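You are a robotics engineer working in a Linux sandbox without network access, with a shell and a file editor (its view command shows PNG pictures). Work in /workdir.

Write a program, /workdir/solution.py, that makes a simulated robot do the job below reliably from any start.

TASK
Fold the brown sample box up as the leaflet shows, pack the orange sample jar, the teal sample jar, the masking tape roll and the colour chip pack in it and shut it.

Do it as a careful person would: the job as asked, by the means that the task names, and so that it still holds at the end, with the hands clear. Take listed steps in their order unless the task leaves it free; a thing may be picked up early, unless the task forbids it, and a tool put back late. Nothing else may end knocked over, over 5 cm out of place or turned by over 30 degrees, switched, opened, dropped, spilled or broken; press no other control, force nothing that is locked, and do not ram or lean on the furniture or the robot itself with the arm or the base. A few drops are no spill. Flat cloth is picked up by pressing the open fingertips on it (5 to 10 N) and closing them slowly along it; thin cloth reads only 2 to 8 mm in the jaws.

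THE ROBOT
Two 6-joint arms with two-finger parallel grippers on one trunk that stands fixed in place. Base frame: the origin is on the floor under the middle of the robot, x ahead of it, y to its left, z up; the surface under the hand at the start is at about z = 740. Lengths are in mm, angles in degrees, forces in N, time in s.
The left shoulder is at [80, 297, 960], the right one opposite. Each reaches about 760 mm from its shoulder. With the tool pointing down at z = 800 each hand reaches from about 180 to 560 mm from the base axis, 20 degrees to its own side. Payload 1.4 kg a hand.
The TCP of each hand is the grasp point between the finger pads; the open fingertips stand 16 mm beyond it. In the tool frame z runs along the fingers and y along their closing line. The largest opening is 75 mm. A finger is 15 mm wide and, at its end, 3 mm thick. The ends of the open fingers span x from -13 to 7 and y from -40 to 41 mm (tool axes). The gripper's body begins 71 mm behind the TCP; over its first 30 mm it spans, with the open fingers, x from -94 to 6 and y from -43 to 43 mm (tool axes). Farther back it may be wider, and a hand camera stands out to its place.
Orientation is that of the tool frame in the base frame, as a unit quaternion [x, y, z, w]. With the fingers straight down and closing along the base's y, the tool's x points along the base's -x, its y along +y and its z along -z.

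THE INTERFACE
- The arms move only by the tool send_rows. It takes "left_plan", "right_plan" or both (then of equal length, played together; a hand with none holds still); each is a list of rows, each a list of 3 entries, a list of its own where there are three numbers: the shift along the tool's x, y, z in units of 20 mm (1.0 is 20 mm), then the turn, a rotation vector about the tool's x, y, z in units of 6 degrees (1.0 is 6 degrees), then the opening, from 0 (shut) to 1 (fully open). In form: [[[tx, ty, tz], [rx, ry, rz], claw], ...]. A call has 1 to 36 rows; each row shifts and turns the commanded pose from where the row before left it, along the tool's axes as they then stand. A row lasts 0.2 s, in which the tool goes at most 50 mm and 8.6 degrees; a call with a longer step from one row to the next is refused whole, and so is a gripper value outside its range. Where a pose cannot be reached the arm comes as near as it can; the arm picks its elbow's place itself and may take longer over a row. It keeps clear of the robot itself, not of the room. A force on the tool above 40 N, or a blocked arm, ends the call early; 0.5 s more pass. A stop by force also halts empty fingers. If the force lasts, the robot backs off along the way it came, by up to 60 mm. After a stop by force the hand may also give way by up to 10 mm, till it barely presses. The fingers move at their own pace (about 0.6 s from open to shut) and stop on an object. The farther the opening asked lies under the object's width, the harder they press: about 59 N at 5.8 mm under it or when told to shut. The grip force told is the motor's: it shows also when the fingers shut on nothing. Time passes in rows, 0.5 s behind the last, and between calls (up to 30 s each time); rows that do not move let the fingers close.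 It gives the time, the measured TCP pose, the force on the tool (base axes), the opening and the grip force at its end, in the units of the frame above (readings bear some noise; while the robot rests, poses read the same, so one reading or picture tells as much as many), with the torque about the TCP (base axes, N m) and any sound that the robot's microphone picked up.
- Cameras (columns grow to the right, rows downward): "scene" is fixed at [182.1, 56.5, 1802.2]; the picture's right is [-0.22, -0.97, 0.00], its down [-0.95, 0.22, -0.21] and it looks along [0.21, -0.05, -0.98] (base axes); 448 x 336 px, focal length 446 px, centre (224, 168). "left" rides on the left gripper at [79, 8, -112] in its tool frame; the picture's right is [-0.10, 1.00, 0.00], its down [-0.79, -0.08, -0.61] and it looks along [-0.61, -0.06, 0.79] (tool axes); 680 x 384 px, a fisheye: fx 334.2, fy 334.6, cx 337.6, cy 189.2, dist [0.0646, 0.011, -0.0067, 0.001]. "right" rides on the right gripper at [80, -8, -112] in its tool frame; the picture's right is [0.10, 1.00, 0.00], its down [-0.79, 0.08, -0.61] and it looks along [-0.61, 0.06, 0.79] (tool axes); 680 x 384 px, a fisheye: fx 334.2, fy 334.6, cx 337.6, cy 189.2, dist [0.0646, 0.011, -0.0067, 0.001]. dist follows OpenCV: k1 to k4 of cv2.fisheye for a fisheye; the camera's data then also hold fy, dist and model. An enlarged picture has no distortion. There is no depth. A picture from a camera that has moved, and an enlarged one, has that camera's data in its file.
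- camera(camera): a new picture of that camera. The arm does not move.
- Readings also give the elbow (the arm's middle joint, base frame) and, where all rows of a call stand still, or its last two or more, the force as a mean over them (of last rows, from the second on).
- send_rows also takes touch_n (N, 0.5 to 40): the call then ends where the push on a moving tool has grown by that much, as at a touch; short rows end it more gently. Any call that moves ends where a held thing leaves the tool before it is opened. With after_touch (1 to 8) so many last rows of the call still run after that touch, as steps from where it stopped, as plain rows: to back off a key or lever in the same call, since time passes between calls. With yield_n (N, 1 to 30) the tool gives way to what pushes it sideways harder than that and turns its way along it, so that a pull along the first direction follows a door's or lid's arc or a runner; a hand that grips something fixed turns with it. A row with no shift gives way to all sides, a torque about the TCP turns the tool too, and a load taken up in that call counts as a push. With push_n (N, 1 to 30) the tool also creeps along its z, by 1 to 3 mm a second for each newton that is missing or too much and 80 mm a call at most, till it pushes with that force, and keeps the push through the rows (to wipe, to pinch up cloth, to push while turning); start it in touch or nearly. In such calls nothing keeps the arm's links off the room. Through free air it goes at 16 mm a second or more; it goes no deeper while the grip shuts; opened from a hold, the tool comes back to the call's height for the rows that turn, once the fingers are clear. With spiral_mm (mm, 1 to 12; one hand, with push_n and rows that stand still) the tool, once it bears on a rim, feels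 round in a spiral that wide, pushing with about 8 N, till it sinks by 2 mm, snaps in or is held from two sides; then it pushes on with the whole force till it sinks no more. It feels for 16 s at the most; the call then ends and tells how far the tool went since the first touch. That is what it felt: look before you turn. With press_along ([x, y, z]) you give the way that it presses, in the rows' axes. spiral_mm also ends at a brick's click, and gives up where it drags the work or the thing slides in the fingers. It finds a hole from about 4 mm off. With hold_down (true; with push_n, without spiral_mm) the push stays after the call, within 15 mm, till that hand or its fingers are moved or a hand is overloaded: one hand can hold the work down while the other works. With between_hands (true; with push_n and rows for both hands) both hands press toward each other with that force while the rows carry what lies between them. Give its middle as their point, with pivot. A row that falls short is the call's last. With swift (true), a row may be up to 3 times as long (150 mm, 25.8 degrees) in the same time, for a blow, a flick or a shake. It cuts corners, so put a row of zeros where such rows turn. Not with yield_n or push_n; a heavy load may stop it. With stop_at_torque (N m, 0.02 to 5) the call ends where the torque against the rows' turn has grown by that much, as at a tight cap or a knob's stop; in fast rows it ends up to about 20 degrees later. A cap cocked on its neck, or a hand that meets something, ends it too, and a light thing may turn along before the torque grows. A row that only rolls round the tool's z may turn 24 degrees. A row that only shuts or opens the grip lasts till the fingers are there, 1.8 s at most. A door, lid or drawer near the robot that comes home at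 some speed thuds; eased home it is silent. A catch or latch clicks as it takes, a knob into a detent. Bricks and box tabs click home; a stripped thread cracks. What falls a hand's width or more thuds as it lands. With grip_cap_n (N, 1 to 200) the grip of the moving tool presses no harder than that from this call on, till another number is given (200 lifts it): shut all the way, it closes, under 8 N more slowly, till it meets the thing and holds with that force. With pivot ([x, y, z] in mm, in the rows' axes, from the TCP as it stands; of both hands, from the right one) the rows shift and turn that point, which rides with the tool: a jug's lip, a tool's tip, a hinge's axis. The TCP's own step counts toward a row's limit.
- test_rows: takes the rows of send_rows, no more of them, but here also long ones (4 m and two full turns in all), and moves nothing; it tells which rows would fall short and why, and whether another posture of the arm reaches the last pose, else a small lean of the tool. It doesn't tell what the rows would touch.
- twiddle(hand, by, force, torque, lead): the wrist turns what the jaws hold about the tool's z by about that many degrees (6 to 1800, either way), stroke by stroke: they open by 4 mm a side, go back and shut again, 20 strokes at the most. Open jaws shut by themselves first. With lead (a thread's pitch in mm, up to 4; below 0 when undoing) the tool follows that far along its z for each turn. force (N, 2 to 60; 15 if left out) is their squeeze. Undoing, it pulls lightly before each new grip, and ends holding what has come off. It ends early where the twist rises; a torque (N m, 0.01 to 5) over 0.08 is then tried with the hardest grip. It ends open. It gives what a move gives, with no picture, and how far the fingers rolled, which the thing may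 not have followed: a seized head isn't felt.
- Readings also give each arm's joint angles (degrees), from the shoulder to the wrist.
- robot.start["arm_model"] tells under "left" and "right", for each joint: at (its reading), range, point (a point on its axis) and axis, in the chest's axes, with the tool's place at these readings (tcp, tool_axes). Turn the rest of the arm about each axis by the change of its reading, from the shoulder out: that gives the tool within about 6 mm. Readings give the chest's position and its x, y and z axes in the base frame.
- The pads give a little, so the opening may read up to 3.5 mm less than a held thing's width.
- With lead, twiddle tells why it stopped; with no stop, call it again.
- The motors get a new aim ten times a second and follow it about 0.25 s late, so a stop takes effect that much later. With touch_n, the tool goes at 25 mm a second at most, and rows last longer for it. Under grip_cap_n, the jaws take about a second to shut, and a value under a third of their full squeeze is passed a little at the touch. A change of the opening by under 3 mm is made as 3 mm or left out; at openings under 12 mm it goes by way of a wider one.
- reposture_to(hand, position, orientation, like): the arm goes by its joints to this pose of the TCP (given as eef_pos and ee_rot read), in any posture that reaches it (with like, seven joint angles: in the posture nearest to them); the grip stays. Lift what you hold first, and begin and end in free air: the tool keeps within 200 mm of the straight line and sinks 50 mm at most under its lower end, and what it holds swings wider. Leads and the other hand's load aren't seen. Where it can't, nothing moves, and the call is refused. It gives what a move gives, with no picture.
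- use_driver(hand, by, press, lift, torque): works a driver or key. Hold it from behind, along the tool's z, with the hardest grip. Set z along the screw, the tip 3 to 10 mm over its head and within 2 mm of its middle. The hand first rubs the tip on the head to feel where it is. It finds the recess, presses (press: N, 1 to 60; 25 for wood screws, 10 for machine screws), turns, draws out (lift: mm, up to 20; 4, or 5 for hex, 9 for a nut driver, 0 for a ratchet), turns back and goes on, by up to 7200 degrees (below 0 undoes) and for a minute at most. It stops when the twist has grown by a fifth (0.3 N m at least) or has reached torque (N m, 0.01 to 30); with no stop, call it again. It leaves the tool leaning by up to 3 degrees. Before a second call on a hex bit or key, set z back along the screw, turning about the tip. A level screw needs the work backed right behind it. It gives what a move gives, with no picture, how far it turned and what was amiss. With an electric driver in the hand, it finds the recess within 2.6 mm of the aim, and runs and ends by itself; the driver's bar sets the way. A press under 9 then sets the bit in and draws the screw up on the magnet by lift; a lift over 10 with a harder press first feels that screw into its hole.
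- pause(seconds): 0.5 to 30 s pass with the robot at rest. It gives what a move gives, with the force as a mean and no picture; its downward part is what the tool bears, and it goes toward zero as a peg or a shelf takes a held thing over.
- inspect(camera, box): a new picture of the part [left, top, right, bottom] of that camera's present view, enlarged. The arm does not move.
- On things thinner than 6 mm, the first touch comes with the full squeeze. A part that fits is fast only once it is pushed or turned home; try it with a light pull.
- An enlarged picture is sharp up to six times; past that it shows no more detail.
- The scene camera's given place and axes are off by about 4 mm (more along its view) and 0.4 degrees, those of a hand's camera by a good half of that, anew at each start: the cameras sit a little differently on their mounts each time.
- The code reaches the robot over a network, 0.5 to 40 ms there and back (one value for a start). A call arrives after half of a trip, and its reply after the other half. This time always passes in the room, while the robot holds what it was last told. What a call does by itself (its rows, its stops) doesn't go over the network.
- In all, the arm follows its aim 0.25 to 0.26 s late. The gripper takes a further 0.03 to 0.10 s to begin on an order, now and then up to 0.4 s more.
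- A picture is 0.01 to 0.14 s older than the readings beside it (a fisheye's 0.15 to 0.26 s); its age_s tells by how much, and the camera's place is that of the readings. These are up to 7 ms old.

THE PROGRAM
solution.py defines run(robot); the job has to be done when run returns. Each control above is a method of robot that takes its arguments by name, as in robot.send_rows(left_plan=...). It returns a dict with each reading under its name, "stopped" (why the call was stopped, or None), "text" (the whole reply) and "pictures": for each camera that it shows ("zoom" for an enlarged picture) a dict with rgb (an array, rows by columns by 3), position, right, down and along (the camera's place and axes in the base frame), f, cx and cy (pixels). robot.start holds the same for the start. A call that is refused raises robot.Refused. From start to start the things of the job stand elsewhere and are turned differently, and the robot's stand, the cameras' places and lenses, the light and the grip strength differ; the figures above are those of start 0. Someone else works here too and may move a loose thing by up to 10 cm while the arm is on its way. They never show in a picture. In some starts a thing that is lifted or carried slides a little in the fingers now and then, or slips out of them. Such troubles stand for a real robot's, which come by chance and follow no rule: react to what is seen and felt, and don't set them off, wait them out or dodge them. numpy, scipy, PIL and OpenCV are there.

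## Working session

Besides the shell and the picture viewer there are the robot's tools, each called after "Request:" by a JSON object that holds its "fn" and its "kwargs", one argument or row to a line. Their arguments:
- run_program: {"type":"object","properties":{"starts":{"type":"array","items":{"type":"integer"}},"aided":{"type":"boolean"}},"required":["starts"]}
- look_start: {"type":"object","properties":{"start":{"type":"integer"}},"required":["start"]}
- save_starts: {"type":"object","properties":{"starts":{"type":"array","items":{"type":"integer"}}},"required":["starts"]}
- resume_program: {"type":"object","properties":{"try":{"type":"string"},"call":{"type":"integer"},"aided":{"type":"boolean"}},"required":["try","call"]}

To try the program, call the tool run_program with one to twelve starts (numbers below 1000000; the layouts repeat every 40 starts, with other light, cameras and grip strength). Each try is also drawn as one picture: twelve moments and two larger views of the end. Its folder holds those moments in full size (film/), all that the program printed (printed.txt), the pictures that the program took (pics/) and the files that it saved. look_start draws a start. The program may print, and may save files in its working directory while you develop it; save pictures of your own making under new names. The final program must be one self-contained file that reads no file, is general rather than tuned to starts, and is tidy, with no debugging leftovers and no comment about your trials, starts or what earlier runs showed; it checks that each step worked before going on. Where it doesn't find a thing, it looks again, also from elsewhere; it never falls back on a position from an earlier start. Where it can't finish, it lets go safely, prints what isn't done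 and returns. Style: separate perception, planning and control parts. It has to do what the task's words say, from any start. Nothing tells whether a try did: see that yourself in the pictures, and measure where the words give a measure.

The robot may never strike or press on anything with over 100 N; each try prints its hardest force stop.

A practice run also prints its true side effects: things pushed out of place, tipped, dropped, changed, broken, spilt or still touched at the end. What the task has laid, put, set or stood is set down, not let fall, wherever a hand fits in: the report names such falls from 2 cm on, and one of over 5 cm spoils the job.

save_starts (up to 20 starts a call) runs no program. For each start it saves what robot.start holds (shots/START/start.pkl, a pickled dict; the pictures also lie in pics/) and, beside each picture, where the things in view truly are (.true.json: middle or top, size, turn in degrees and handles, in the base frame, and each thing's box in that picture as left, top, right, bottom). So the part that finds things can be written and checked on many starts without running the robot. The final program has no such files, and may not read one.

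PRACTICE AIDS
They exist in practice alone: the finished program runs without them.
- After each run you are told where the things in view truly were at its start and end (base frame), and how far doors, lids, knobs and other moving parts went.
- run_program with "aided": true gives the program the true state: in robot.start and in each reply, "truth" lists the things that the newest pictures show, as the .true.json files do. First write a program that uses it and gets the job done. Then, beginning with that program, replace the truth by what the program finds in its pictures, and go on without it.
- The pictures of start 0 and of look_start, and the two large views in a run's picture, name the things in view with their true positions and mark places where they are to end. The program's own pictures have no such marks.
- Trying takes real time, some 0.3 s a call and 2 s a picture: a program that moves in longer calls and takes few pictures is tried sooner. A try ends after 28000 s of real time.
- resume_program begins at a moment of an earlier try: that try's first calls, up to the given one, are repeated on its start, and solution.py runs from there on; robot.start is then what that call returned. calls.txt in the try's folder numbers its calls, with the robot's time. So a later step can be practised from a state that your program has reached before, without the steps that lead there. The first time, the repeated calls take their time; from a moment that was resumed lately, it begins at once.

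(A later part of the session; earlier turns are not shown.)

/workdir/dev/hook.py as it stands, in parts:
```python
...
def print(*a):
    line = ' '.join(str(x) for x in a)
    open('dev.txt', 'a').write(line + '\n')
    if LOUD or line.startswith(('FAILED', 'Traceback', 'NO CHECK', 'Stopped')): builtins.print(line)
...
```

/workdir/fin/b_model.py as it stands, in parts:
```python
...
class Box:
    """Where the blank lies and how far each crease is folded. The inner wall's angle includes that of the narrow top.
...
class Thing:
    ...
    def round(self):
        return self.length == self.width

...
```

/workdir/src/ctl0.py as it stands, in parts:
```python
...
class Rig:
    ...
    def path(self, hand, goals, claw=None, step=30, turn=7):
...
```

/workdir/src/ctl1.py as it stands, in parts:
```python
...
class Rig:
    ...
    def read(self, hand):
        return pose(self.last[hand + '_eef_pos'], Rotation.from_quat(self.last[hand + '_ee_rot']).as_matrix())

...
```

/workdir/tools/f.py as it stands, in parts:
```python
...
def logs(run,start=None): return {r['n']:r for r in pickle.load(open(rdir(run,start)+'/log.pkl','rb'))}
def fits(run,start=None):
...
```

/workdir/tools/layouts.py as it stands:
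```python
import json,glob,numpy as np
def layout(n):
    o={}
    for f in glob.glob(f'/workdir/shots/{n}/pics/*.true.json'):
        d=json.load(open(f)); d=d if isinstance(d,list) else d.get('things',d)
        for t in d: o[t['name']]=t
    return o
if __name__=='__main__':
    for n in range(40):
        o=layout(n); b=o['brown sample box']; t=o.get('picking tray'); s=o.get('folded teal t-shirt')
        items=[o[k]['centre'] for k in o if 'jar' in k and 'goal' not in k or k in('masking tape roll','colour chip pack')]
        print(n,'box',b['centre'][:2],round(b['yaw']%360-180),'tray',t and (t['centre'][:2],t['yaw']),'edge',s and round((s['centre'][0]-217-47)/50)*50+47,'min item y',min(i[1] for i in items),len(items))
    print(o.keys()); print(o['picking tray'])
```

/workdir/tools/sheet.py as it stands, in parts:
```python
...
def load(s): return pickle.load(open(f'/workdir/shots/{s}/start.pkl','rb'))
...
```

```bash
cd /workdir && cp -r fin fin_110 && for d in runs/110_start*; do echo "== $d"; grep -E "\*\*|!!|RAISED|STOPPED|FAILED|WEAK" $d/dev.txt | grep -v "click\|sound\|jar\|tape roll\|chip pack" | cut -c1-170; done
```

```text
== runs/110_start401
   !! 171 stopped in row 4 (right hand): the held thing left the tool
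   !! 191 stopped in row 1 (right hand): the force on the tool passed its limit at 40 N (the readings are from after the stop)
   !! 217 right hand out of reach, approached as far as the arm can: row 1 (row 1: the arm can't take that pose from this posture; short by 0.0 mm and 3.0 degrees)
   !! 356 stopped in row 11 (left hand): the held thing left the tool
   !! 359 stopped in row 1 (left hand): the held thing left the tool
   !! 366 stopped in row 2 (left hand): the held thing left the tool
   !! 370 stopped in row 1 (left hand): the held thing left the tool
   !! 376 stopped in row 5 (left hand): the held thing left the tool
   !! 611 right hand out of reach, approached as far as the arm can: row 9 (row 9: the arm would meet the robot's body; short by 3.0 mm and 4.0 degrees)
598-614 stand far wing 149 room 8 cost 0 al 0.98/86 [ 0.2 -3.5 -0.8 -0.1] STOPPED
   !! 750 right hand out of reach, approached as far as the arm can: row 1 (row 1: the arm can't take that pose from this posture; short by 0.0 mm and 4.0 degrees)
== runs/110_start405
   !! 94 stopped in row 1 (right hand): the force on the tool passed its limit at 40 N (the readings are from after the stop)
82-97 crease far (24, 6.5) room 9 cost 0 al 0.95/83 [-0.   6.2  0.2  0.3] STOPPED
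   !! 114 stopped in row 12 (right hand): the held thing left the tool
   !! 120 right hand out of reach, approached as far as the arm can: row 1 (row 1: the arm can't take that pose from this posture; short by 0.0 mm and 5.0 degrees)
   !! 149 stopped in row 12 (right hand): the held thing left the tool
   !! 184 stopped in row 5 (right hand): the held thing left the tool
   !! 395 stopped in row 12 (left hand): the held thing left the tool
   !! 397 stopped in row 1 (left hand): the held thing left the tool
   !! 407 stopped in row 1 (left hand): the held thing left the tool
== runs/110_start409
   !! 83 stopped in row 2 (right hand): the force on the tool passed its limit at 40 N (the readings are from after the stop)
73-86 crease far (24, 6.5) room 12 cost 0 al 0.92/64 [ 3.1 -1.4  1.6 -0.2] STOPPED
   !! 155 stopped in row 11 (right hand): the held thing left the tool
   !! 261 stopped in row 13 (right hand): the held thing left the tool
   !! 415 stopped in row 10 (left hand): the held thing left the tool
   !! 713 stopped in row 7 (right hand): the held thing left the tool
== runs/110_start412
   !! 145 stopped in row 12 (right hand): the held thing left the tool
   !! 400 stopped in row 12 (left hand): the held thing left the tool
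   !! 408 stopped in row 2 (left hand): the held thing left the tool
== runs/110_start414
   !! 148 stopped in row 2 (right hand): the force on the tool passed its limit at 40 N (the readings are from after the stop)
137-151 crease near (24, 6.5) room 15 cost 0 al 0.97/94 [ 2.4  0.7 -2.2  0.2] STOPPED
   !! 302 stopped in row 13 (right hand): the held thing left the tool
   !! 473 stopped in row 12 (left hand): the held thing left the tool
   !! 480 stopped in row 1 (left hand): the held thing left the tool
   !! 483 stopped in row 2 (left hand): the held thing left the tool
   !! 487 stopped in row 1 (left hand): the held thing left the tool
   !! 650 stopped in row 2 (right hand): the force on the tool passed its limit at 40 N (the readings are from after the stop)
637-653 crease near wing (24, 6.5) room 12 cost 0 al 0.87/113 [-2.1 -3.7 -0.8 -0.3] STOPPED
== runs/110_start416
   !! 125 right hand out of reach, approached as far as the arm can: row 1 (row 1: the arm can't take that pose from this posture; short by 0.0 mm and 4.0 degrees)
   !! 157 stopped in row 1 (right hand): the force on the tool passed its limit at 40 N (the readings are from after the stop)
   !! 160 stopped in row 11 (right hand): the held thing left the tool
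   !! 275 right hand out of reach, approached as far as the arm can: row 1 (row 1: the arm can't take that pose from this posture; short by 0.0 mm and 4.0 degrees)
   !! 318 right hand out of reach, approached as far as the arm can: row 1 (row 1: the arm can't take that pose from this posture; short by 0.0 mm and 3.0 degrees)
   !! 408 stopped in row 10 (left hand): the held thing left the tool
   !! 418 stopped in row 1 (left hand): the held thing left the tool
   !! 420 stopped in row 1 (left hand): the held thing left the tool
   !! 639 right hand out of reach, approached as far as the arm can: row 1 (row 1: the arm can't take that pose from this posture; short by 0.0 mm and 4.0 degrees)
== runs/110_start420
   !! 86 stopped in row 2 (right hand): the force on the tool passed its limit at 46 N (the readings are from after the stop)
75-89 crease far (24, 6.5) room 22 cost 0 al 0.97/84 [ 1.8  0.3 -0.7 -0.2] STOPPED
== runs/110_start424
   !! 114 stopped in row 10 (right hand): the held thing left the tool
   !! 152 stopped in row 12 (right hand): the held thing left the tool
   !! 485 stopped in row 7 (left hand): the held thing left the tool
   !! 487 stopped in row 3 (left hand): the held thing left the tool
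   !! 490 stopped in row 1 (left hand): the held thing left the tool
   !! 497 stopped in row 2 (left hand): the held thing left the tool
== runs/110_start427
   !! 140 stopped in row 9 (right hand): the force on the tool passed its limit at 40 N (the readings are from after the stop)
130-143 crease near (24, 6.5) room 15 cost 0 al 0.96/82 [1.1 4.  0.5 0.3] STOPPED
   !! 172 stopped in row 12 (right hand): the held thing left the tool
   !! 207 stopped in row 2 (right hand): the held thing left the tool
   !! 248 right hand out of reach, approached as far as the arm can: row 1 (row 1: the arm can't take that pose from this posture; short by 0.0 mm and 3.0 degrees)
   !! 397 stopped in row 1 (left hand): the held thing left the tool
   !! 506 stopped in row 10 (right hand): the force on the tool passed its limit at 42 N (the readings are from after the stop)
495-509 crease far wing (24, 6.5) room 25 cost 0 al 0.94/105 [ 0.8 -6.5  0.1 -0.2] STOPPED
   !! 525 stopped in row 2 (right hand): the force on the tool passed its limit at 60 N (the readings are from after the stop)
513-528 crease far wing (26, 7) room 28 cost 0 al 0.97/110 [ 1.5 -5.4  0.2 -0.2] STOPPED
== runs/110_start431
   !! 90 stopped in row 10 (right hand): the force on the tool passed its limit at 45 N (the readings are from after the stop)
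81-93 crease far (24, 6.5) room 26 cost 0 al 0.96/72 [-0.2 -0.5 -0.5 -0.4] STOPPED
   !! 122 stopped in row 2 (right hand): the held thing left the tool
   !! 155 stopped in row 1 (right hand): the force on the tool passed its limit at 40 N (the readings are from after the stop)
   !! 158 stopped in row 9 (right hand): the held thing left the tool
   !! 209 stopped in row 12 (right hand): the held thing left the tool
   !! 393 stopped in row 8 (left hand): the held thing left the tool
   !! 395 stopped in row 3 (left hand): the held thing left the tool
   !! 398 stopped in row 1 (left hand): the held thing left the tool
   !! 401 stopped in row 1 (left hand): the held thing left the tool
   !! 409 stopped in row 1 (left hand): the held thing left the tool
== runs/110_start435
   !! 136 stopped in row 4 (right hand): the force on the tool passed its limit at 40 N (the readings are from after the stop)
129-139 crease near (24, 6.5) room 14 cost 0 al 0.98/79 [-0.5 -0.1  1.3  0. ] STOPPED
   !! 154 stopped in row 1 (right hand): the force on the tool passed its limit at 40 N (the readings are from after the stop)
   !! 195 stopped in row 11 (right hand): the held thing left the tool
   !! 216 stopped in row 5 (right hand): the held thing left the tool
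   !! 238 stopped in row 2 (right hand): the force on the tool passed its limit at 40 N (the readings are from after the stop)
226-241 crease inner (24, 6.5) room 33 cost 0 al 0.81/78 [-1.5  2.6  1.1  0.1] STOPPED
   !! 277 right hand out of reach, approached as far as the arm can: row 1 (row 1: the arm can't take that pose from this posture; short by 0.0 mm and 4.0 degrees)
   !! 435 stopped in row 1 (left hand): the held thing left the tool
   !! 752 stopped in row 4 (left hand): the held thing left the tool
== runs/110_start439
   !! 132 stopped in row 10 (right hand): the held thing left the tool
   !! 183 stopped in row 12 (right hand): the held thing left the tool
   !! 400 stopped in row 8 (left hand): the held thing left the tool
   !! 410 stopped in row 1 (left hand): the held thing left the tool
   !! 411 stopped in row 1 (left hand): the held thing left the tool
```

```bash
cd /workdir && sed -n '/next raise_back/,/next pack/p' runs/110_start435/dev.txt | cut -c1-170; cat tools/f.py
```

```text
== CK 472 t 943 next raise_back real 1256
472-484 carry [ 490. -250.  -25.] room 41 cost 0 al 0.88/135 [-3.4  1.  -0.  -0.2] 
487  see 0.92   [ 487. -250.  -26.] err [-9. 16.  2.] near 89/89 far 89/89
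491  see 0.96   [ 510. -256.  -26.] err [14. 10.  2.] 
491-499 hold room 4 cost 2 al 0.97/304 [-1.5 -3.9  0.2 -0.2] 
502  see 0.96   [ 488. -254.  -26.] err [-8. 15.  2.] lid -2/0 flap -1/0 back 2/-0
502-506 push_lid room 12 cost 0 al 0.87/158 [-3.6  1.1 -2.8  0.1] 
520  see 0.98   [ 490. -253.  -25.] err [-10.  17.   3.] back 38/38 lid -1/-1 flap 1/1
== CK 521 t 1045 next fold_wings real 1422
521-535 rock room 19 cost 0 al 0.94/127 [-0.4 -1.1 -0.9 -0.3] 
538  see 0.95  R [ 491. -257.  -26.] err [ 2. 31.  2.] back 37/37 lid -1/-1
538-552 crease far wing (24, 6.5) room 25 cost 0 al 0.98/101 [-3.6 -2.7 -0.4 -0. ] 
555  see 0.89  R [ 488. -256.  -27.] err [-0. 31.  2.] fw 21/21 back 36/36 lid -0/-0
555-570 stand far wing 149 room 14 cost 0 al 0.98/108 [-1.8 -1.5 -1.   0. ] 
573  see 0.85  R [ 491. -258.  -26.] err [-2. 29.  2.] fw 90/89 back 34/35 lid -0/-0
== CK 574 t 1145 next fold_wings real 1540
574-586 crease near wing (24, 6.5) room 11 cost 0 al 0.95/101 [-4.6  0.   0.3 -0.1] 
589  see 0.98  R [ 494. -258.  -26.] err [ 1. 28.  2.] nw 23/22 back 34/34 lid -1/-0
589-605 stand near wing 149 room 18 cost 7 al 0.97/118 [-5.5 -3.5 -0.2 -0.1] 
608  see 0.92  R [ 478. -255.  -26.] err [ 0. 27.  2.] nw 68/71 back 32/33 lid -1/-0
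608-621 carry [ 480. -150.  -30.] room 48 cost 0 al 0.80/131 [-4.3  2.  -0.7 -0.2] 
624  see 0.93  R [ 474. -154.  -31.] err [-5. 25.  2.] near 88/89 far 91/89 back 32/33 lid -0/-0
624-637 overfold near wing 149 room 14 cost 0 al 0.89/116 [-2.8 -0.5  0.2  0.1] 
640  see 0.92  R [ 475. -152.  -31.] err [-4. 27.  2.] nw 87/89 back 33/33 lid -1/-0
== CK 641 t 1295 next fold_wings real 1709
== CK 642 t 1296 next fold_flap real 1709
642-654 crease flap (24, 6.5) room 11 cost 2 al 0.93/175 [-2.1 -1.  -0.3  0.1] 
657  see 0.91  R [ 484. -145.  -32.] err [-4. 28.  2.] flap 18/20 back 34/34 lid -1/-1
657-675 stand flap 100 room 13 cost 0 al 0.90/174 [-2.9 -0.1 -0.6  0.3] 
678  see 0.92  R [ 484. -144.  -32.] err [-5. 28.  2.] flap 58/58 back 34/34 lid -0/-0
== CK 679 t 1362 next fold_flap real 1785
== CK 680 t 1362 next pack real 1786
import pickle,sys,glob,json,time
for _f in sorted(glob.glob('/workdir/fin/*.py')): exec(open(_f).read())
np.set_printoptions(precision=1,suppress=True,linewidth=200)
_s=open('/workdir/tools/v.py').read(); exec(_s[_s.index('def load'):])
_s=open('/workdir/tools/layouts.py').read(); exec(_s[:_s.index('if __name__')])
_h=open('/workdir/dev/hook.py').read(); exec(_h[_h.index('def freeze'):_h.index('def checkpoint')])
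def rdir(run,start): return glob.glob(f'/workdir/runs/{run}_*{start}')[0] if start is not None else glob.glob(f'/workdir/runs/{run}_*')[0]
def logs(run,start=None): return {r['n']:r for r in pickle.load(open(rdir(run,start)+'/log.pkl','rb'))}
def fits(run,start=None):
    out=[]; view=None
    def stream():
        h=open(rdir(run,start)+'/fits.pkl','rb')
        while True:
            try: yield from pickle.load(h)
            except EOFError: return
    for f in stream():
        view=thaw(f['view'],None,{}) or view
        if not hasattr(view,'cast'): view.cast=np.subtract(view.brown or BROWN,BROWN)
        out.append(dict(f,view=view,args=thaw(f['args'],None,{}),fit=thaw(f['fit'],None,{})))
    return out
def ckjob(run,start=None,i=-1):
    f=sorted(glob.glob(rdir(run,start)+'/ck_*.pkl'),key=lambda f:float(f.split('ck_')[1].split('_')[0]))[i]
    return thaw(pickle.load(open(f,'rb'))[0],None,{})
def trace(run,start,a,b,name,hand='right',along=0):
    L=logs(run,start); box=[f for f in fits(run,start) if f['n']<=a][-1]['fit'].box; box=box.changed(box_pose(*box.place))
    cut=Section(box,name,along,1)
    for n in range(a+1,b+1):
        r=L[n]; x=r['arms'][hand]; o=''
        if x['force'] is None: continue
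        for T in (x['at'],x['goal']):
            inner=np.sign(T[:3,1]@cut.n); t=apply(T,[0,inner*x['width']/2,16])-cut.spot(0)
            o+=' a%6.1f z%6.1f k%5.1f roll%6.1f yaw%5.1f |'%(t@cut.n,t[2],t@cut.k,bearing(-T[2,2],-T[:3,2]@cut.n),np.degrees(np.arcsin(T[:3,1]@cut.k)))
        F=np.array(x['force']); g=re.search(hand+r'_finger_force: ([\d.]+)',r['text'])[1]
        print(n,r['control'][:5],o,'w%5.1f g%5s'%(x['width'],g),'F n%4.0f k%4.0f z%4.0f'%(F@cut.n,F@cut.k,F[2]),'STOP'*('stopped in' in r['text']))
Box.rocked=0
```

```bash
cd /workdir && ls runs/110_start435/pics | head -8; ls runs/110_start435/pics | wc -l; python3 - <<'E'
import pickle,glob
for s in (435,427):
    for f in sorted(glob.glob(f'/workdir/runs/110_start{s}/ck_*.pkl'),key=lambda f:float(f.split('ck_')[1].split('_')[0])):
        o,t,n,i=pickle.load(open(f,'rb'))
        b=t.get('sanding block')
        print(s,n,i,b and (b['call'],b['centre'],b.get('size'),b.get('yaw')))
E
sed -n '/next fold_front/,/next fold_wings/p' runs/110_start427/dev.txt | cut -c1-150; grep "^table" runs/110_start4{27,35}/dev.txt
```

```text
000_left.json
000_left.png
000_right.json
000_right.png
000_scene.json
000_scene.png
003_right.json
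003_right.png
270
435 79 1 (75, [407.0, -675.0, 758.0], [25.0, 51.0, 36.0], -90.0)
435 114 1 (75, [407.0, -675.0, 758.0], [25.0, 51.0, 36.0], -90.0)
435 225 1 (166, [407.0, -675.0, 758.0], [25.0, 51.0, 36.0], -90.0)
435 226 2 (166, [407.0, -675.0, 758.0], [25.0, 51.0, 36.0], -90.0)
435 262 2 (166, [407.0, -675.0, 758.0], [25.0, 51.0, 36.0], -90.0)
435 362 3 (166, [407.0, -675.0, 758.0], [25.0, 51.0, 36.0], -90.0)
435 472 4 (418, [416.0, -710.0, 758.0], [25.0, 51.0, 36.0], -89.0)
435 521 5 (517, [416.0, -710.0, 758.0], [25.0, 51.0, 36.0], -89.0)
435 574 5 (574, [416.0, -710.0, 758.0], [25.0, 51.0, 36.0], -89.0)
435 641 5 (574, [416.0, -710.0, 758.0], [25.0, 51.0, 36.0], -89.0)
435 642 6 (574, [416.0, -710.0, 758.0], [25.0, 51.0, 36.0], -89.0)
435 679 6 (667, [416.0, -710.0, 758.0], [25.0, 51.0, 36.0], -89.0)
435 680 7 (667, [416.0, -710.0, 758.0], [25.0, 51.0, 36.0], -89.0)
435 867 8 (861, [416.0, -710.0, 758.0], [25.0, 51.0, 36.0], -89.0)
435 938 9 (934, [416.0, -710.0, 758.0], [25.0, 51.0, 36.0], -89.0)
427 75 1 (71, [407.0, -675.0, 758.0], [25.0, 51.0, 36.0], -90.0)
427 114 1 (71, [407.0, -675.0, 758.0], [25.0, 51.0, 36.0], -90.0)
427 216 1 (130, [407.0, -675.0, 758.0], [25.0, 51.0, 36.0], -90.0)
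427 217 2 (130, [407.0, -675.0, 758.0], [25.0, 51.0, 36.0], -90.0)
427 232 2 (130, [407.0, -675.0, 758.0], [25.0, 51.0, 36.0], -90.0)
427 317 3 (130, [407.0, -675.0, 758.0], [25.0, 51.0, 36.0], -90.0)
427 429 4 (374, [410.0, -687.0, 758.0], [25.0, 51.0, 36.0], -84.0)
427 480 5 (480, [410.0, -687.0, 758.0], [25.0, 51.0, 36.0], -84.0)
427 557 5 (553, [410.0, -687.0, 758.0], [25.0, 51.0, 36.0], -84.0)
427 623 5 (553, [410.0, -687.0, 758.0], [25.0, 51.0, 36.0], -84.0)
427 624 6 (553, [410.0, -687.0, 758.0], [25.0, 51.0, 36.0], -84.0)
427 663 6 (663, [410.0, -687.0, 758.0], [25.0, 51.0, 36.0], -84.0)
427 664 7 (664, [410.0, -687.0, 758.0], [25.0, 51.0, 36.0], -84.0)
427 796 8 (685, [410.0, -687.0, 758.0], [25.0, 51.0, 36.0], -84.0)
427 866 9 (856, [410.0, -687.0, 758.0], [25.0, 51.0, 36.0], -84.0)
== CK 317 t 672 next fold_front real 894
322  see 0.88   [ 386. -269.    5.] err [-1. -2. -0.] 
323-330 pin room 41 cost 0 al 0.93/213 [-8.   5.9 -1.1  0.7] 
330-340 raise_front 76 room 33 cost 0 al 0.94/98 [-1.9  0.5 -1.   0.6] 
347  see 0.97   [ 380. -265.    5.] err [-7.  6.  0.] front 51/51 inner 22/23 nfe 86/86 ffe 84/87
350 al 0.55/171 [ 9.5  1.9 -0.4  1.4]
353  see 0.90   [ 395. -325.    7.] err [-7.  1.  0.] 
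347-364 carry [ 400. -260.  -10.] room 13 cost 0 al 0.89/167 [ 0.6  1.1 -1.7 -0. ] 
367  see 0.91   [ 400. -260.  -10.] err [-10.   3.   1.] near 87/88 far 89/88
372  see 0.92   [ 411. -263.  -10.] err [ 1. -0.  1.] 
374-380 pin room 40 cost 0 al 0.86/189 [-11.    2.8  -1.1   0.2] 
   !! 397 stopped in row 1 (left hand): the held thing left the tool
380-400 roll_over room 12 cost 0 al 0.91/124 [-2.8 -1.6 -1.9 -0.6] 
403-414 lock room 14 cost 0 al 0.96/124 [-6.5  0.7  1.  -0.7] 
   !! 417 heard: click, click
428  see 0.94   [ 403. -261.  -10.] err [-6.  5.  1.] 
== CK 429 t 892 next raise_back real 1176
429-442 carry [ 490. -250.  -25.] room 39 cost 0 al 0.93/138 [-1.9 -2.2 -1.6 -0.5] 
445  see 0.96   [ 489. -253.  -26.] err [-7.  3.  0.] near 89/89 far 90/90
449  see 0.96   [ 499. -257.  -26.] err [ 3. -1.  0.] 
449-458 hold room 11 cost 2 al 0.97/306 [-2.2 -3.   0.4 -0.3] 
461  see 0.98   [ 488. -256.  -25.] err [-7.  4.  1.] lid -1/0 flap 0/0 back 2/-0
461-465 push_lid room 11 cost 0 al 0.80/177 [-3.  -0.  -4.4 -0.1] 
479  see 0.98   [ 491. -258.  -25.] err [-8.  3.  1.] back 39/38 lid -1/-1 flap 1/1
== CK 480 t 996 next fold_wings real 1337
runs/110_start427/dev.txt:table edge 245.0 right -630.0 tray [415.3 122.5] [176.5 219. ] [418.0, 120.0, 747.0]
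runs/110_start427/dev.txt:table edge 240.0 right -630.0 tray [413.6 120.9] [179.2 215.4] [418.0, 120.0, 747.0]
runs/110_start435/dev.txt:table edge 235.0 right -620.0 tray [407.  107.8] [185.8 212.1] None
runs/110_start435/dev.txt:table edge 240.0 right -615.0 tray [407.8 110.8] [185.4 210.9] [423.0, 95.0, 747.0]
```

```bash
cd /workdir && sed -n '/^class Table/,$p' fin/c_vision.py | head -120; cat fin/b_model.py
```

```text
class Table:
    """The free part of the table: bounded by its front edge, the right edge of the mat, the tray and the yellow cloth.

    The front edge goes by the hand's camera, which also measures the box, as far as that has seen it.
    """

    def __init__(self, views):
        green = green_by_hand = blue = False
        votes = 0
        for view in views:
            red, yellow, light = view.chroma()
            steep = np.hypot(MAP_X[:, None] - view.eye[0], MAP_Y - view.eye[1]) < 2.2 * (view.eye[2] - TABLE)
            mat = steep & (top_map(view, (red < -0.18) & (yellow > 0.07) & (yellow < 0.5) & (light > 3.3)) > 0.5)
            green, green_by_hand = green | mat, green_by_hand | mat & (view.dist is not None)
            blue |= steep & (top_map(view, (red < -0.11) & (yellow < 0.3 * red - 0.1) & (light > 3.0), TABLE + 8) > 0.5)
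            votes += steep * top_map(view, 2.0 * ((yellow > 0.68) & (red < 0.45) & (light > 3.0)) - 1, TABLE + 10)
        green, green_by_hand, blue, cloth = (ndimage.binary_opening(mask, np.ones((3, 3)))
                                             for mask in (green, green_by_hand, blue, votes > 0.5))
        self.cloth = np.argwhere(cloth) * GRID + [MAP_X[0], MAP_Y[0]]
        rows, columns = np.flatnonzero(green.sum(1) * GRID > 70), np.flatnonzero(green.sum(0) * GRID > 70)
        i, j = np.nonzero(largest_patch(ndimage.binary_closing(blue, np.ones((5, 5)))))
        if min(len(rows), len(columns)) * GRID < 200 or len(i) * GRID ** 2 < 12000:
            raise Failure('the mat or the tray was not found')
        self.edge = MAP_X[green_by_hand.sum(1) * GRID > 70].min(initial=MAP_X[rows[0]] + 20) - 30
        self.right = MAP_Y[columns[0]]
        self.tray = cv2.boxPoints(cv2.minAreaRect(np.float32(np.c_[MAP_X[i], MAP_Y[j]]))).astype(float)

    def from_tray(self, points):
        normals, offsets = panel_planes(self.tray)
        return (points[..., :2] @ normals[:4, :2].T - offsets[:4]).max(-1)

    def from_cloth(self, points):
        return KDTree(self.cloth).query(points[..., :2])[0]

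    def trespass(self, points):
        """How far sets of points reach beyond the free part, at the back or toward the tray."""
        return np.maximum(points[..., 0] - self.edge - 380, 28 - self.from_tray(points)).max(-1)

    def clearance(self, points):
        """About how far the nearest of some points is from what lies to the left of the tray."""
        return np.maximum(self.tray[:, 1].max() + 12 - points[:, 1], points[:, 2] - TABLE - 68).min()


PAINTS = {'orange': (0.62, 0.9, 0.17, 0.4), 'teal': (-0.95, 0.0, 0.35, 0.14), 'cream': (0.1, 0.32, 0.08, 0.13),
          'yellow': (0.15, 1.3, 0.16, 0.45), 'pink': (0.42, -0.13, 0.16, 0.16)}


def paint_map(paint, red, yellow, light):
    """How much a map shows of a paint on a top face, which is brighter than the sides next to it, however vivid it is."""
    usual_red, usual_yellow, red_range, yellow_range = PAINTS[paint]
    like = ramp(np.hypot((red.clip(-1, 0.68) - usual_red) / red_range, (yellow.clip(-1, 1.15) - usual_yellow) / yellow_range), 2, 1)
    brightest = ndimage.maximum_filter(blur(light * (like > 0.5), 1.5), 31)
    return like * ramp(light - brightest, -0.4, -0.15)


def pattern_kernel(thing, paint, turn, step, foot):
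    """Weights with which one paint counts around the middle of a thing's top; its side, down to the foot, is left out."""
    x, y = np.mgrid[-24:25, -24:25] * step
    a, b, r, kernel = x * cos(turn) + y * sin(turn), y * cos(turn) - x * sin(turn), np.hypot(x, y), 0
    down = np.clip((x * foot[0] + y * foot[1]) / (foot @ foot + 1e-9), 0, 1)
    side = (np.hypot(x - down * foot[0], y - down * foot[1]) < thing.width / 2) & (r > thing.width / 2)
    for _, weight, shape in (part for part in thing.pattern if part[0] == paint):
        if len(shape) == 2:
            depth = np.where(side, -step, np.minimum(r - shape[0], shape[1] - r))
        else:
            depth = np.minimum(shape[1] / 2 - abs(a - shape[0]), shape[2] / 2 - abs(b))
        region = ramp(depth, -step / 2, step / 2)
        kernel = kernel + weight * region / region.sum()
    return kernel


def seek_thing(view, thing, box, middle, reach):
    """The best match of a thing's top within a reach of a point: its merit, up to 1, and the thing's pose."""
    step, floor = 1.5, TABLE + CARD
    span = (np.arange(3 * int(reach / 2.25 + 16)) + 0.5) * step - reach - 36
    points = np.stack(np.broadcast_arrays(middle[0] + span[:, None], middle[1] + span, floor + thing.height), -1)
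    pixels = view.project(points)
    unhidden = first_hit(box.poses(), view.eye, points[1::3, 1::3].reshape(-1, 3))[0] > 1
    free = sample(view.free, pixels) * unhidden.reshape(len(span) // 3, -1).repeat(3, 0).repeat(3, 1)
    chroma = [sample(image, pixels) for image in view.chroma()]
    maps = {part[0]: np.float32(paint_map(part[0], *chroma) * free + 0.25 * (1 - free)) for part in thing.pattern}
    found, foot = [], (view.eye - middle)[:2] * thing.height / (view.eye[2] - floor)
    for turn in (0,) if thing.round else range(0, 360, 4):
        merit = sum(cv2.filter2D(image, -1, pattern_kernel(thing, paint, turn, step, foot)) for paint, image in maps.items())
        index = np.unravel_index(merit.argmax(), merit.shape)
        found.append((merit[index], turn, pose([*points[index][:2], floor], rot(Z, turn))))
    return max(found, key=lambda entry: entry[:2])[::2]


class Fingertip:
    """One open fingertip as its hand's camera shows it: dark against the brightest ground seen so far."""

    def __init__(self, side, mount):
        self.middle = np.array([2.8, 39.8 * side, 12.0])
        sight = unit(self.middle - mount[:3, 3])
        up = unit(Z - sight * sight[2])
        across, down = np.meshgrid(np.arange(-18, 18, 0.25), np.arange(15, -19, -0.25))
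        self.points = apply(inv(mount), self.middle + across[..., None] * np.cross(up, sight) + down[..., None] * up)
        self.patch = 0

    def add(self, view):
        self.patch = np.maximum(self.patch, sample(blur(view.rgb[..., 0], 0.5), view.project(apply(view.T, self.points))))
        dark = largest_patch(self.patch < np.percentile(self.patch, [8, 60]).mean())
        self.ray = unit(self.points[dark & (np.cumsum(dark.sum(1)) < 800)[:, None]].mean(0))

    def miss(self, mount):
        return np.cross(mount[:3, :3] @ self.ray, self.middle - mount[:3, 3])


class Calibration:
    """Joint offsets and camera mount of one arm, from its pictures of the blank and of its own fingertips."""

    def __init__(self, hand, mount):
        self.hand, self.given, self.mount = hand, mount, mount
        self.numbers, self.samples, self.places, self.casts = np.zeros(12), [], [], []
        self.tips = [Fingertip(side, mount) for side in (1, -1)]

    @property
    def offset(self):
        return self.numbers[:6]


# ---------------------------------------------------------------- model of the box
# The blank's frame: u across it, v toward the front wall, z = 0 in the middle of the card.
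# Parts on the side of negative u, toward the robot, are called near.

CARD = 3.0


def mirrored(half):
    return half + [(-u, v) for u, v in half[::-1]]


def build_panels():
    """name -> (parent, point on the crease, crease axis, outline)."""
    panels = {
        'base': (None, None, None, mirrored([(91.5, -86.6), (91.5, 86.6)])),
        'front': ('base', (0, 86.6), X, mirrored([(91.5, 86.6), (93.3, 93), (93.3, 139.6)])),
        'top': ('front', (0, 139.6), X, mirrored([(89.3, 139.6), (89.0, 146.4)])),
        'inner': ('top', (0, 146.4), X, mirrored([(89.0, 146.4), (86.2, 198.2)])),
        'back': ('base', (0, -86.6), -X, mirrored([(91.8, -139.3), (91.8, -86.6)])),
        'lid': ('back', (0, -139.3), -X, mirrored([(88, -302.5), (88, -139.3)])),
        'flap': ('lid', (0, -302.5), -X, mirrored([(70.8, -348.2), (82.5, -302.5)])),
    }
    side = [(91.5, -84), (145, -84), (145, 84), (91.5, 84)]
    wing = [(87.1, -296.3), (132.2, -279.3), (132.2, -197), (124, -179.7), (114.8, -164.3), (105.8, -154.5),
            (96.7, -148.3), (87.1, -146.7)]
    ear = [(95.2, 83.3), (143.3, 83.3), (143.3, 123.5), (133.4, 143.6), (95.2, 143.6)]
    for name, s in (('far', 1), ('near', -1)):
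        panels[name] = ('base', (91.5 * s, 0), -s * Y, [(s * u, v) for u, v in side][::s])
        panels[name + ' wing'] = ('lid', (87.1 * s, 0), -s * Y, [(s * u, v) for u, v in wing][::s])
        for end, t in (('front', 1), ('back', -1)):
            panels[f'{name} {end} ear'] = (name, (0, 83.3 * t), t * X, [(s * u, t * v) for u, v in ear][::s * t])
    return panels


def panel_planes(outline):
    """Outward normals and offsets of the planes that bound a panel."""
    corners = np.c_[outline, np.zeros(len(outline))]
    normals = unit(np.cross(np.roll(corners, -1, 0) - corners, Z))
    return np.r_[normals, [Z, -Z]], np.r_[(normals * corners).sum(1), CARD / 2, CARD / 2]


PANELS = build_panels()
HINGES = list(PANELS)[1:]
EARS = ('near front ear', 'far front ear', 'near back ear', 'far back ear')
PLANES = {name: panel_planes(panel[3]) for name, panel in PANELS.items()}


def lineage(name):
    """A panel and all that carry it."""
    return [name] + lineage(PANELS[name][0]) if name else []


def branch(name):
    """A panel and all that it carries."""
    return [other for other in PANELS if name in lineage(other)]


def rest_angle(held):
    """Where a crease springs back to after it was held at an angle."""
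    return 0.68 * (held - 16)


def box_pose(x, y, turn):
    return pose([x, y, TABLE + CARD / 2], rot(Z, turn))


class Box:
    """Where the blank lies and how far each crease is folded. The inner wall's angle includes that of the narrow top.

    `swings` lists other angles that creases may have sprung to unseen; the hands keep clear of those too.
    `rocked` goes from 0, with the base on the table, to 1, with the back wall on it.
    """

    def __init__(self, B, angles=(), swings=(), rocked=0):
        self.B, self.angles, self.swings, self.rocked = B, {**dict.fromkeys(HINGES, 0.0), **dict(angles)}, swings, rocked

    def changed(self, B=None, swings=None, rocked=None, **angles):
        return Box(self.B if B is None else B, {**self.angles, **angles}, self.swings if swings is None else swings,
                   self.rocked if rocked is None else rocked)

    @property
    def place(self):
        return self.B[0, 3], self.B[1, 3], bearing(*self.B[:2, 0])

    def at(self, u, v, z=0.0):
        return apply(self.B, [u, v, z])

    def poses(self):
        poses = {'base': self.B @ about(np.array([*PANELS['back'][1], 0.0]), X, self.rocked * self.angles['back'])}
        top = max(0, 0.49 * (self.angles['inner'] - 20))
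        angles = {**self.angles, 'top': top, 'inner': self.angles['inner'] - top}
        for name in HINGES:
            parent, point, axis, _ = PANELS[name]
            poses[name] = poses[parent] @ about(np.array([*point, 0.0]), axis, angles[name])
        return poses

    def crease(self, name, along=0.0):
        parent, point, axis, _ = PANELS[name]
        P = self.poses()[parent]
        return apply(P, np.array([*point, 0.0]) + along * np.abs(axis)), P[:3, :3] @ axis

    def carried(self, name, T, **changes):
        """Where a pose that rides on a panel goes when the box moves or its creases turn."""
        return self.changed(**changes).poses()[name] @ inv(self.poses()[name]) @ T

    def corners(self):
        return np.concatenate([apply(P, np.c_[PANELS[name][3], np.zeros(len(PANELS[name][3]))])
                               for name, P in self.poses().items()])

    @property
    def opening(self):
        """By how many degrees the lid is raised from lying on the walls."""
        return 180 - self.angles['back'] - self.angles['lid']

    def covers(self, points):
        """Which points lie over the flat blank."""
        return np.array([self.clearance(point[None]) < 0 for point in np.c_[points, np.full(len(points), self.B[2, 3])]], bool)

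    def clearance(self, points, skip=()):
        """About how far the nearest of some points is from the card."""
        nearest = min((self.changed(swings=(), **swing).clearance(points, skip) for swing in self.swings), default=np.inf)
        for name, P in self.poses().items():
            if name not in skip:
                normals, offsets = PLANES[name]
                nearest = min(nearest, (apply(inv(P), points) @ normals.T - offsets).max(-1).min())
        return nearest


class Thing:
    """A thing to be packed: its size, its spot in the box, the paints of its top, and its pose once it has been seen."""

    def __init__(self, name, length, width, height, spot, pattern):
        self.name, self.length, self.width, self.height = name, length, width, height
        self.spot, self.pattern, self.T, self.fell = spot, pattern, None, False

    @property
    def round(self):
        return self.length == self.width

    def placed(self, T):
        other = copy.copy(self)
        other.T = T
        return other

    def clearance(self, points):
        a, b, z = np.moveaxis(apply(inv(self.T), points), -1, 0)
        aside = np.hypot(a, b) - self.width / 2 if self.round else np.maximum(abs(a) - self.length / 2, abs(b) - self.width / 2)
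        return np.maximum(aside, z - self.height).min()

    def lies_in(self, box):
        """Whether it lies in the box, out of the way of the wings and the tuck flap."""
        T = inv(box.B) @ self.T
        half = self.width / 2 if self.round else abs(T[:2, :2]) @ [self.length / 2, self.width / 2]
        return bool(np.all(T[:2, 3] - half > [-84, -82]) and np.all(T[:2, 3] + half < [84, 68]))


def things_to_pack():
    """A pattern lists paints with their weights and the rings (radii) or bars (middle, length, width) that they fill."""
    orange = [('orange', 1, (-1, 18.5)), ('orange', -1, (21, 27)), ('teal', -0.6, (21, 27))]
    teal = [('teal', 1, (-1, 18.5)), ('teal', -1, (21, 27)), ('teal', -0.6, (27, 35))]
    roll = [('cream', 1, (15, 25)), ('cream', -0.6, (-1, 11)), ('cream', -0.4, (29, 34))]
    bars = [part for paint, middle in (('teal', -23), ('yellow', -13), ('pink', -3))
            for part in ((paint, 0.36, (middle, 7, 25)), (paint, -0.6, (17, 28, 34)), (paint, -0.3, (-32, 4, 34)))]
    return [Thing('orange sample jar', 39, 39, 30, (10, -44), orange),
            Thing('teal sample jar', 39, 39, 30, (-48, -44), teal),
            Thing('masking tape roll', 53, 53, 19, (40, 26), roll),
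            Thing('colour chip pack', 64, 36, 18, (-38, 24), bars)]
```

```bash
cd /workdir && sed -n '/CK 114/,/next raise_back/p' runs/110_start435/dev.txt | cut -c1-150
```

```text
== CK 114 t 237 next fold_sides real 331
114-126 carry [ 410. -240.    0.] room 13 cost 0 al 0.91/167 [ 3.   0.5 -1.5  0.1] 
129  see 0.92   [ 412. -237.    0.] err [-11.  11.   2.] near 0/1 far 88/88
   !! 136 stopped in row 4 (right hand): the force on the tool passed its limit at 40 N (the readings are from after the stop)
129-139 crease near (24, 6.5) room 14 cost 0 al 0.98/79 [-0.5 -0.1  1.3  0. ] STOPPED
143  see 0.88   [ 414. -235.    0.] err [-10.  13.   2.] near 0/1 nfe 0/0 nbe -0/-0
   !! 154 stopped in row 1 (right hand): the force on the tool passed its limit at 40 N (the readings are from after the stop)
143-159 crease near (26, 7) room 14 cost 0 al 0.92/74 [-1.7 -2.   1.5 -0.6] 
163  see 0.90   [ 418. -235.    0.] err [-10.  14.   2.] near 8/9 nfe 0/0 nbe -0/-0
166  see+ 0.98   [ 417. -236.    0.] err [-11.  13.   2.] near 9/9 nfe -0/0 nbe 2/-0
166-180 crease near (21, 7) room 14 cost 0 al 0.96/77 [-0.7 -0.2  1.1  0.2] 
183  see 0.79   [ 419. -235.    1.] err [-9. 14.  3.] near 27/28 nfe -0/0 nbe 1/-0
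   !! 195 stopped in row 11 (right hand): the held thing left the tool
183-202 stand near 148 room 17 cost 7 al 0.97/84 [-0.2 -2.1  0.2 -0.6] 
206  see 0.98   [ 416. -240.   -1.] err [-9. 12.  2.] near 65/67 nfe 1/0 nbe -0/-0
   !! 216 stopped in row 5 (right hand): the held thing left the tool
206-220 overfold near 148 room 11 cost 2 al 0.88/97 [-0.6  0.9 -0.9  0.3] 
224  see 0.99   [ 418. -241.   -1.] err [-9. 11.  2.] near 85/87 nfe -10/-10 nbe -11/-10
== CK 225 t 447 next fold_sides real 587
== CK 226 t 448 next fold_ears real 588
   !! 238 stopped in row 2 (right hand): the force on the tool passed its limit at 40 N (the readings are from after the stop)
226-241 crease inner (24, 6.5) room 33 cost 0 al 0.81/78 [-1.5  2.6  1.1  0.1] STOPPED
245  see 0.91   [ 417. -246.   -0.] err [-11.  14.   2.] inner 1/1
245-258 crease inner (26, 7) room 34 cost 0 al 0.83/81 [ 0.1 -0.   1.  -0.2] 
261  see 0.93   [ 420. -249.   -1.] err [-8. 15.  1.] inner 18/19
== CK 262 t 503 next fold_ears real 652
265  see 0.95   [ 420. -251.   -1.] err [-8. 13.  1.] nfe -10/-10 near 85/87 nbe -11/-10
   !! 277 right hand out of reach, approached as far as the arm can: row 1 (row 1: the arm can't take that pose from this posture; short by 0.0 mm and
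265-278 ear near front ear 146 room 33 cost 0 al 0.80/131 [-3.6  0.5  0.9  0.4] 
282  see 0.94   [ 429. -251.   -1.] err [-8. 13.  2.] nfe 86/87 near 86/88 nbe -11/-10
285  see 0.95   [ 427. -251.   -1.] err [-10.  13.   2.] ffe -14/-13 far 88/87 fbe -15/-13
285-300 ear far front ear 146 room 16 cost 2 al 0.95/168 [ 2.1  1.2 -1.7  0.2] 
303  see 0.94   [ 418. -255.    1.] err [-7. 14.  2.] ffe 85/86 far 89/88 fbe -14/-13
306  see 0.92   [ 418. -255.    1.] err [-7. 14.  2.] nbe -10/-10 near 85/87 nfe 87/87
306-319 ear near back ear 147 room 28 cost 0 al 0.97/167 [-1.6 -3.3 -0.5 -0.2] 
322  see 0.94   [ 419. -254.    5.] err [-8. 11.  1.] nbe 84/84 near 86/88 nfe 86/87
322-337 ear near back ear 150 room 34 cost 0 al 0.94/287 [-1.1  3.7 -0.9  0.5] 
340  see 0.96   [ 436. -255.    5.] err [-8. 13.  2.] nbe 91/90 near 86/88 nfe 86/87
343  see 0.93   [ 436. -254.    5.] err [-8. 14.  2.] fbe -14/-13 far 89/88 ffe 86/86
343-358 ear far back ear 147 room 17 cost 1 al 0.92/197 [-2.1 -0.7 -1.7 -0.2] 
361  see 0.92   [ 425. -254.    3.] err [-8. 12.  1.] fbe 87/87 far 89/89 ffe 86/86
== CK 362 t 725 next fold_front real 979
367  see 0.95   [ 446. -257.    3.] err [13.  9.  1.] 
368-374 pin room 35 cost 0 al 0.92/170 [-22.7   6.3  -1.4   0.6] 
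374-383 raise_front 76 room 43 cost 0 al 0.96/98 [-3.8 -0.2 -3.2 -0.3] 
390  see 0.95   [ 425. -257.    3.] err [-7. 13.  1.] front 51/51 inner 23/23 nfe 87/87 ffe 84/87
393 al 0.45/164 [ 4.8 -2.2  0.   2.6]
396  see 0.90   [ 439. -334.    7.] err [-6. 12.  2.] 
390-408 carry [ 430. -250.   -5.] room 18 cost 0 al 0.92/158 [-0.9 -1.3 -0.5  0.2] 
411  see 0.92   [ 431. -249.   -5.] err [-10.  14.   2.] near 86/86 far 89/88
416  see 0.94   [ 454. -255.   -5.] err [13.  8.  2.] 
418-426 pin room 37 cost 0 al 0.90/161 [-23.9   3.9  -0.6   0.3] 
   !! 435 stopped in row 1 (left hand): the held thing left the tool
426-445 roll_over room 8 cost 0 al 0.90/129 [-1.6 -2.  -3.9 -0.5] 
448-457 lock room 17 cost 0 al 0.90/130 [-20.9  -1.    0.2  -0.2] 
   !! 460 heard: click, click
471  see 0.96   [ 432. -253.   -5.] err [-8. 14.  2.] 
== CK 472 t 943 next raise_back real 1256
```

```bash
cd /workdir && cat > tmp/j1.py <<'E'
exec(open('/workdir/tools/f.py').read())
for s,a,b in ((435,383,394),(427,340,351)):
    L=logs(110,s)
    for n in range(a,b):
        r=L[n]; o=''
        for h in ('right','left'):
            x=r['arms'][h]; T=x['at']
            o+=' | %s %s z%s x%s F%s'%(h[0],T[:3,3].round(),T[:3,2].round(1),T[:3,0].round(1),x['force'] and np.round(x['force']))
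        print(n,r['control'][:6],'%.1f'%r['t'],o)
E
python3 tmp/j1.py; grep -nE "^ *(39[0-3]) " runs/110_start435/calls.txt | cut -c1-300; sed -n '/^def hand_points/,/^def /p' fin/a_geometry.py; grep -n "HAND\b\|HAND_" fin/a_geometry.py
```

```text
383 send_r 782.5  | r [ 406. -317.  755.] z[-0.   0.2 -1. ] x[-1.  -0.1  0. ] F[ 2.  0. 21.] | l [431. -65. 863.] z[ 0.2 -0.7 -0.7] x[-1.  -0.2 -0.1] F[ 5. -4. -1.]
384 send_r 784.0  | r [ 407. -317.  758.] z[-0.   0.2 -1. ] x[-1.  -0.1  0. ] F[-2.  1.  4.] | l [430. -65. 862.] z[ 0.2 -0.7 -0.7] x[-1.  -0.2 -0.1] F[ 4. -5. -2.]
385 send_r 784.9  | r [ 406. -312.  760.] z[-0.   0.2 -1. ] x[-1.  -0.1  0. ] F[1. 0. 2.] | l [430. -65. 862.] z[ 0.2 -0.7 -0.7] x[-1.  -0.2 -0.1] F[ 4. -4. -2.]
386 send_r 786.4  | r [ 407. -322.  822.] z[-0.   0.2 -1. ] x[-1.  -0.1 -0. ] F[-0.  0. -2.] | l [430. -65. 862.] z[ 0.2 -0.7 -0.7] x[-1.  -0.2 -0.1] F[ 5. -3. -1.]
387 send_r 792.6  | r [ 406. -323.  824.] z[-0.   0.2 -1. ] x[-1.  -0.1  0. ] F[ 0. -0. -2.] | l [ 272.  449. 1003.] z[ 0.3  0.  -1. ] x[-1.   0.  -0.3] F[3. 1. 2.]
388 send_r 796.9  | r [ 335. -124.  849.] z[ 0.5 -0.1 -0.9] x[-0.8  0.4 -0.5] F[ 0. -0.  2.] | l [ 272.  449. 1003.] z[ 0.3  0.  -1. ] x[-1.   0.  -0.3] F[4. 1. 3.]
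389 pause 798.3  | r [ 336. -123.  849.] z[ 0.5 -0.1 -0.9] x[-0.8  0.4 -0.5] F[ 1. -0.  1.] | l [ 271.  449. 1003.] z[ 0.3  0.  -1. ] x[-1.   0.  -0.3] F[2. 2. 2.]
390 camera 798.3  | r [ 336. -123.  849.] z[ 0.5 -0.1 -0.9] x[-0.8  0.4 -0.5] FNone | l [ 271.  449. 1003.] z[ 0.3  0.  -1. ] x[-1.   0.  -0.3] FNone
391 send_r 804.0  | r [ 324. -263.  832.] z[ 0.1  0.  -1. ] x[-0.1  1.   0. ] F[-0.  0.  2.] | l [ 271.  449. 1003.] z[ 0.3  0.  -1. ] x[-1.   0.  -0.3] F[3. 1. 2.]
392 pause 805.4  | r [ 324. -263.  832.] z[ 0.  0. -1.] x[-0.1  1.   0. ] F[-2.  0.  2.] | l [ 271.  449. 1003.] z[ 0.3  0.  -1. ] x[-1.   0.  -0.3] F[4. 1. 2.]
393 camera 805.4  | r [ 324. -263.  832.] z[ 0.  0. -1.] x[-0.1  1.   0. ] FNone | l [ 271.  449. 1003.] z[ 0.3  0.  -1. ] x[-1.   0.  -0.3] FNone
340 send_r 731.0  | r [ 363. -329.  757.] z[-0.   0.2 -1. ] x[-1.  -0.1  0. ] F[ 1. -1. 21.] | l [363. -77. 865.] z[ 0.2 -0.7 -0.7] x[-1.  -0.2 -0.1] F[ 3. -3. -2.]
341 send_r 732.5  | r [ 363. -328.  760.] z[-0.   0.2 -1. ] x[-1.  -0.1  0. ] F[ 0. -0.  4.] | l [362. -76. 864.] z[ 0.2 -0.7 -0.7] x[-1.  -0.2 -0.1] F[ 3. -4. -2.]
342 send_r 733.4  | r [ 362. -323.  762.] z[-0.   0.2 -1. ] x[-1.  -0.1  0. ] F[-0.  1.  2.] | l [362. -76. 864.] z[ 0.2 -0.7 -0.7] x[-1.  -0.2 -0.1] F[ 4. -3. -2.]
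343 send_r 734.9  | r [ 364. -333.  826.] z[-0.   0.2 -1. ] x[-1.  -0.1 -0. ] F[ 0.  0. -2.] | l [362. -76. 864.] z[ 0.2 -0.7 -0.7] x[-1.  -0.2 -0.1] F[ 2. -4. -2.]
344 send_r 741.5  | r [ 363. -333.  827.] z[-0.   0.2 -1. ] x[-1.  -0.1  0. ] F[-0.  0. -2.] | l [ 268.  449. 1000.] z[ 0.3  0.  -1. ] x[-1.   0.  -0.3] F[ 0. -1. -2.]
345 send_r 745.8  | r [ 280. -138.  850.] z[ 0.5 -0.1 -0.9] x[-0.8  0.4 -0.5] F[-0. -1.  0.] | l [ 268.  449. 1001.] z[ 0.3  0.  -1. ] x[-1.   0.  -0.3] F[ 0. -0. -2.]
346 pause 747.2  | r [ 281. -138.  850.] z[ 0.5 -0.1 -0.9] x[-0.8  0.4 -0.5] F[-1. -2.  1.] | l [ 268.  449. 1001.] z[ 0.3  0.  -1. ] x[-1.   0.  -0.3] F[ 0. -2. -3.]
347 camera 747.2  | r [ 281. -138.  850.] z[ 0.5 -0.1 -0.9] x[-0.8  0.4 -0.5] FNone | l [ 268.  449. 1001.] z[ 0.3  0.  -1. ] x[-1.   0.  -0.3] FNone
348 send_r 753.5  | r [ 283. -273.  833.] z[ 0.  0. -1.] x[-0.1  1.  -0. ] F[-0.  1.  2.] | l [ 269.  450. 1002.] z[ 0.3  0.  -1. ] x[-1.   0.  -0.3] F[ 0. -1. -1.]
349 pause 754.9  | r [ 284. -273.  833.] z[ 0.  0. -1.] x[-0.1  1.  -0. ] F[0. 1. 1.] | l [ 269.  450. 1002.] z[ 0.3  0.  -1. ] x[-1.   0.  -0.3] F[ 0. -1. -2.]
350 camera 754.9  | r [ 284. -273.  833.] z[ 0.  0. -1.] x[-0.1  1.  -0. ] FNone | l [ 269.  450. 1002.] z[ 0.3  0.  -1. ] x[-1.   0.  -0.3] FNone
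390:390 798.3 s camera
391:391 804.0 s send_rows
392:392 805.4 s pause
393:393 805.4 s camera
def hand_points(T, width):
    finger = FINGER + [0, width / 2, 0]
    return apply(T, np.r_[finger, finger * [1, -1, 1], BODY])
```

```bash
cd /workdir && cat > tmp/j2.py <<'E'
exec(open('/workdir/tools/f.py').read())
import os
for run in sys.argv[1:]:
  for d in sorted(glob.glob(f'/workdir/runs/{run}_start*')):
    s=d.split('start')[1]
    if not os.path.exists(d+'/fits.pkl'): continue
    h=open(d+'/fits.pkl','rb'); F=[]
    while True:
        try: F+=[(f['n'],f['kind'],f['truth']) for f in pickle.load(h)]
        except EOFError: break
    F=[f for f in F if f[2]]
    for a,b in zip(F,F[1:]):
        if b[0]-a[0]<=6 and b[0]>a[0] and a[1]!='align':
            D=np.array(Box(b[2][0]).place)-Box(a[2][0]).place
            if np.hypot(*D[:2])>4 or abs(D[2])>2: print(run,s,a[0],a[1],b[0],b[1],D.round())
E
python3 tmp/j2.py 110 106; sed -n '/^def blend/,/^def /p;/^FINGER/,/^def hand_points/p' fin/a_geometry.py
```

```text
110 427 347 locate 350 align [ 15. -55.   2.]
110 435 390 locate 393 align [ 13. -76.   3.]
def blend(A, B, s):
    R = A[:3, :3] @ cv2.Rodrigues(np.radians(s * rotvec(A[:3, :3].T @ B[:3, :3])))[0]
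    return pose((1 - s) * A[:3, 3] + s * B[:3, 3], R)


def gap(A, B):
FINGER, BODY = hand_shape()


def hand_points(T, width):
```

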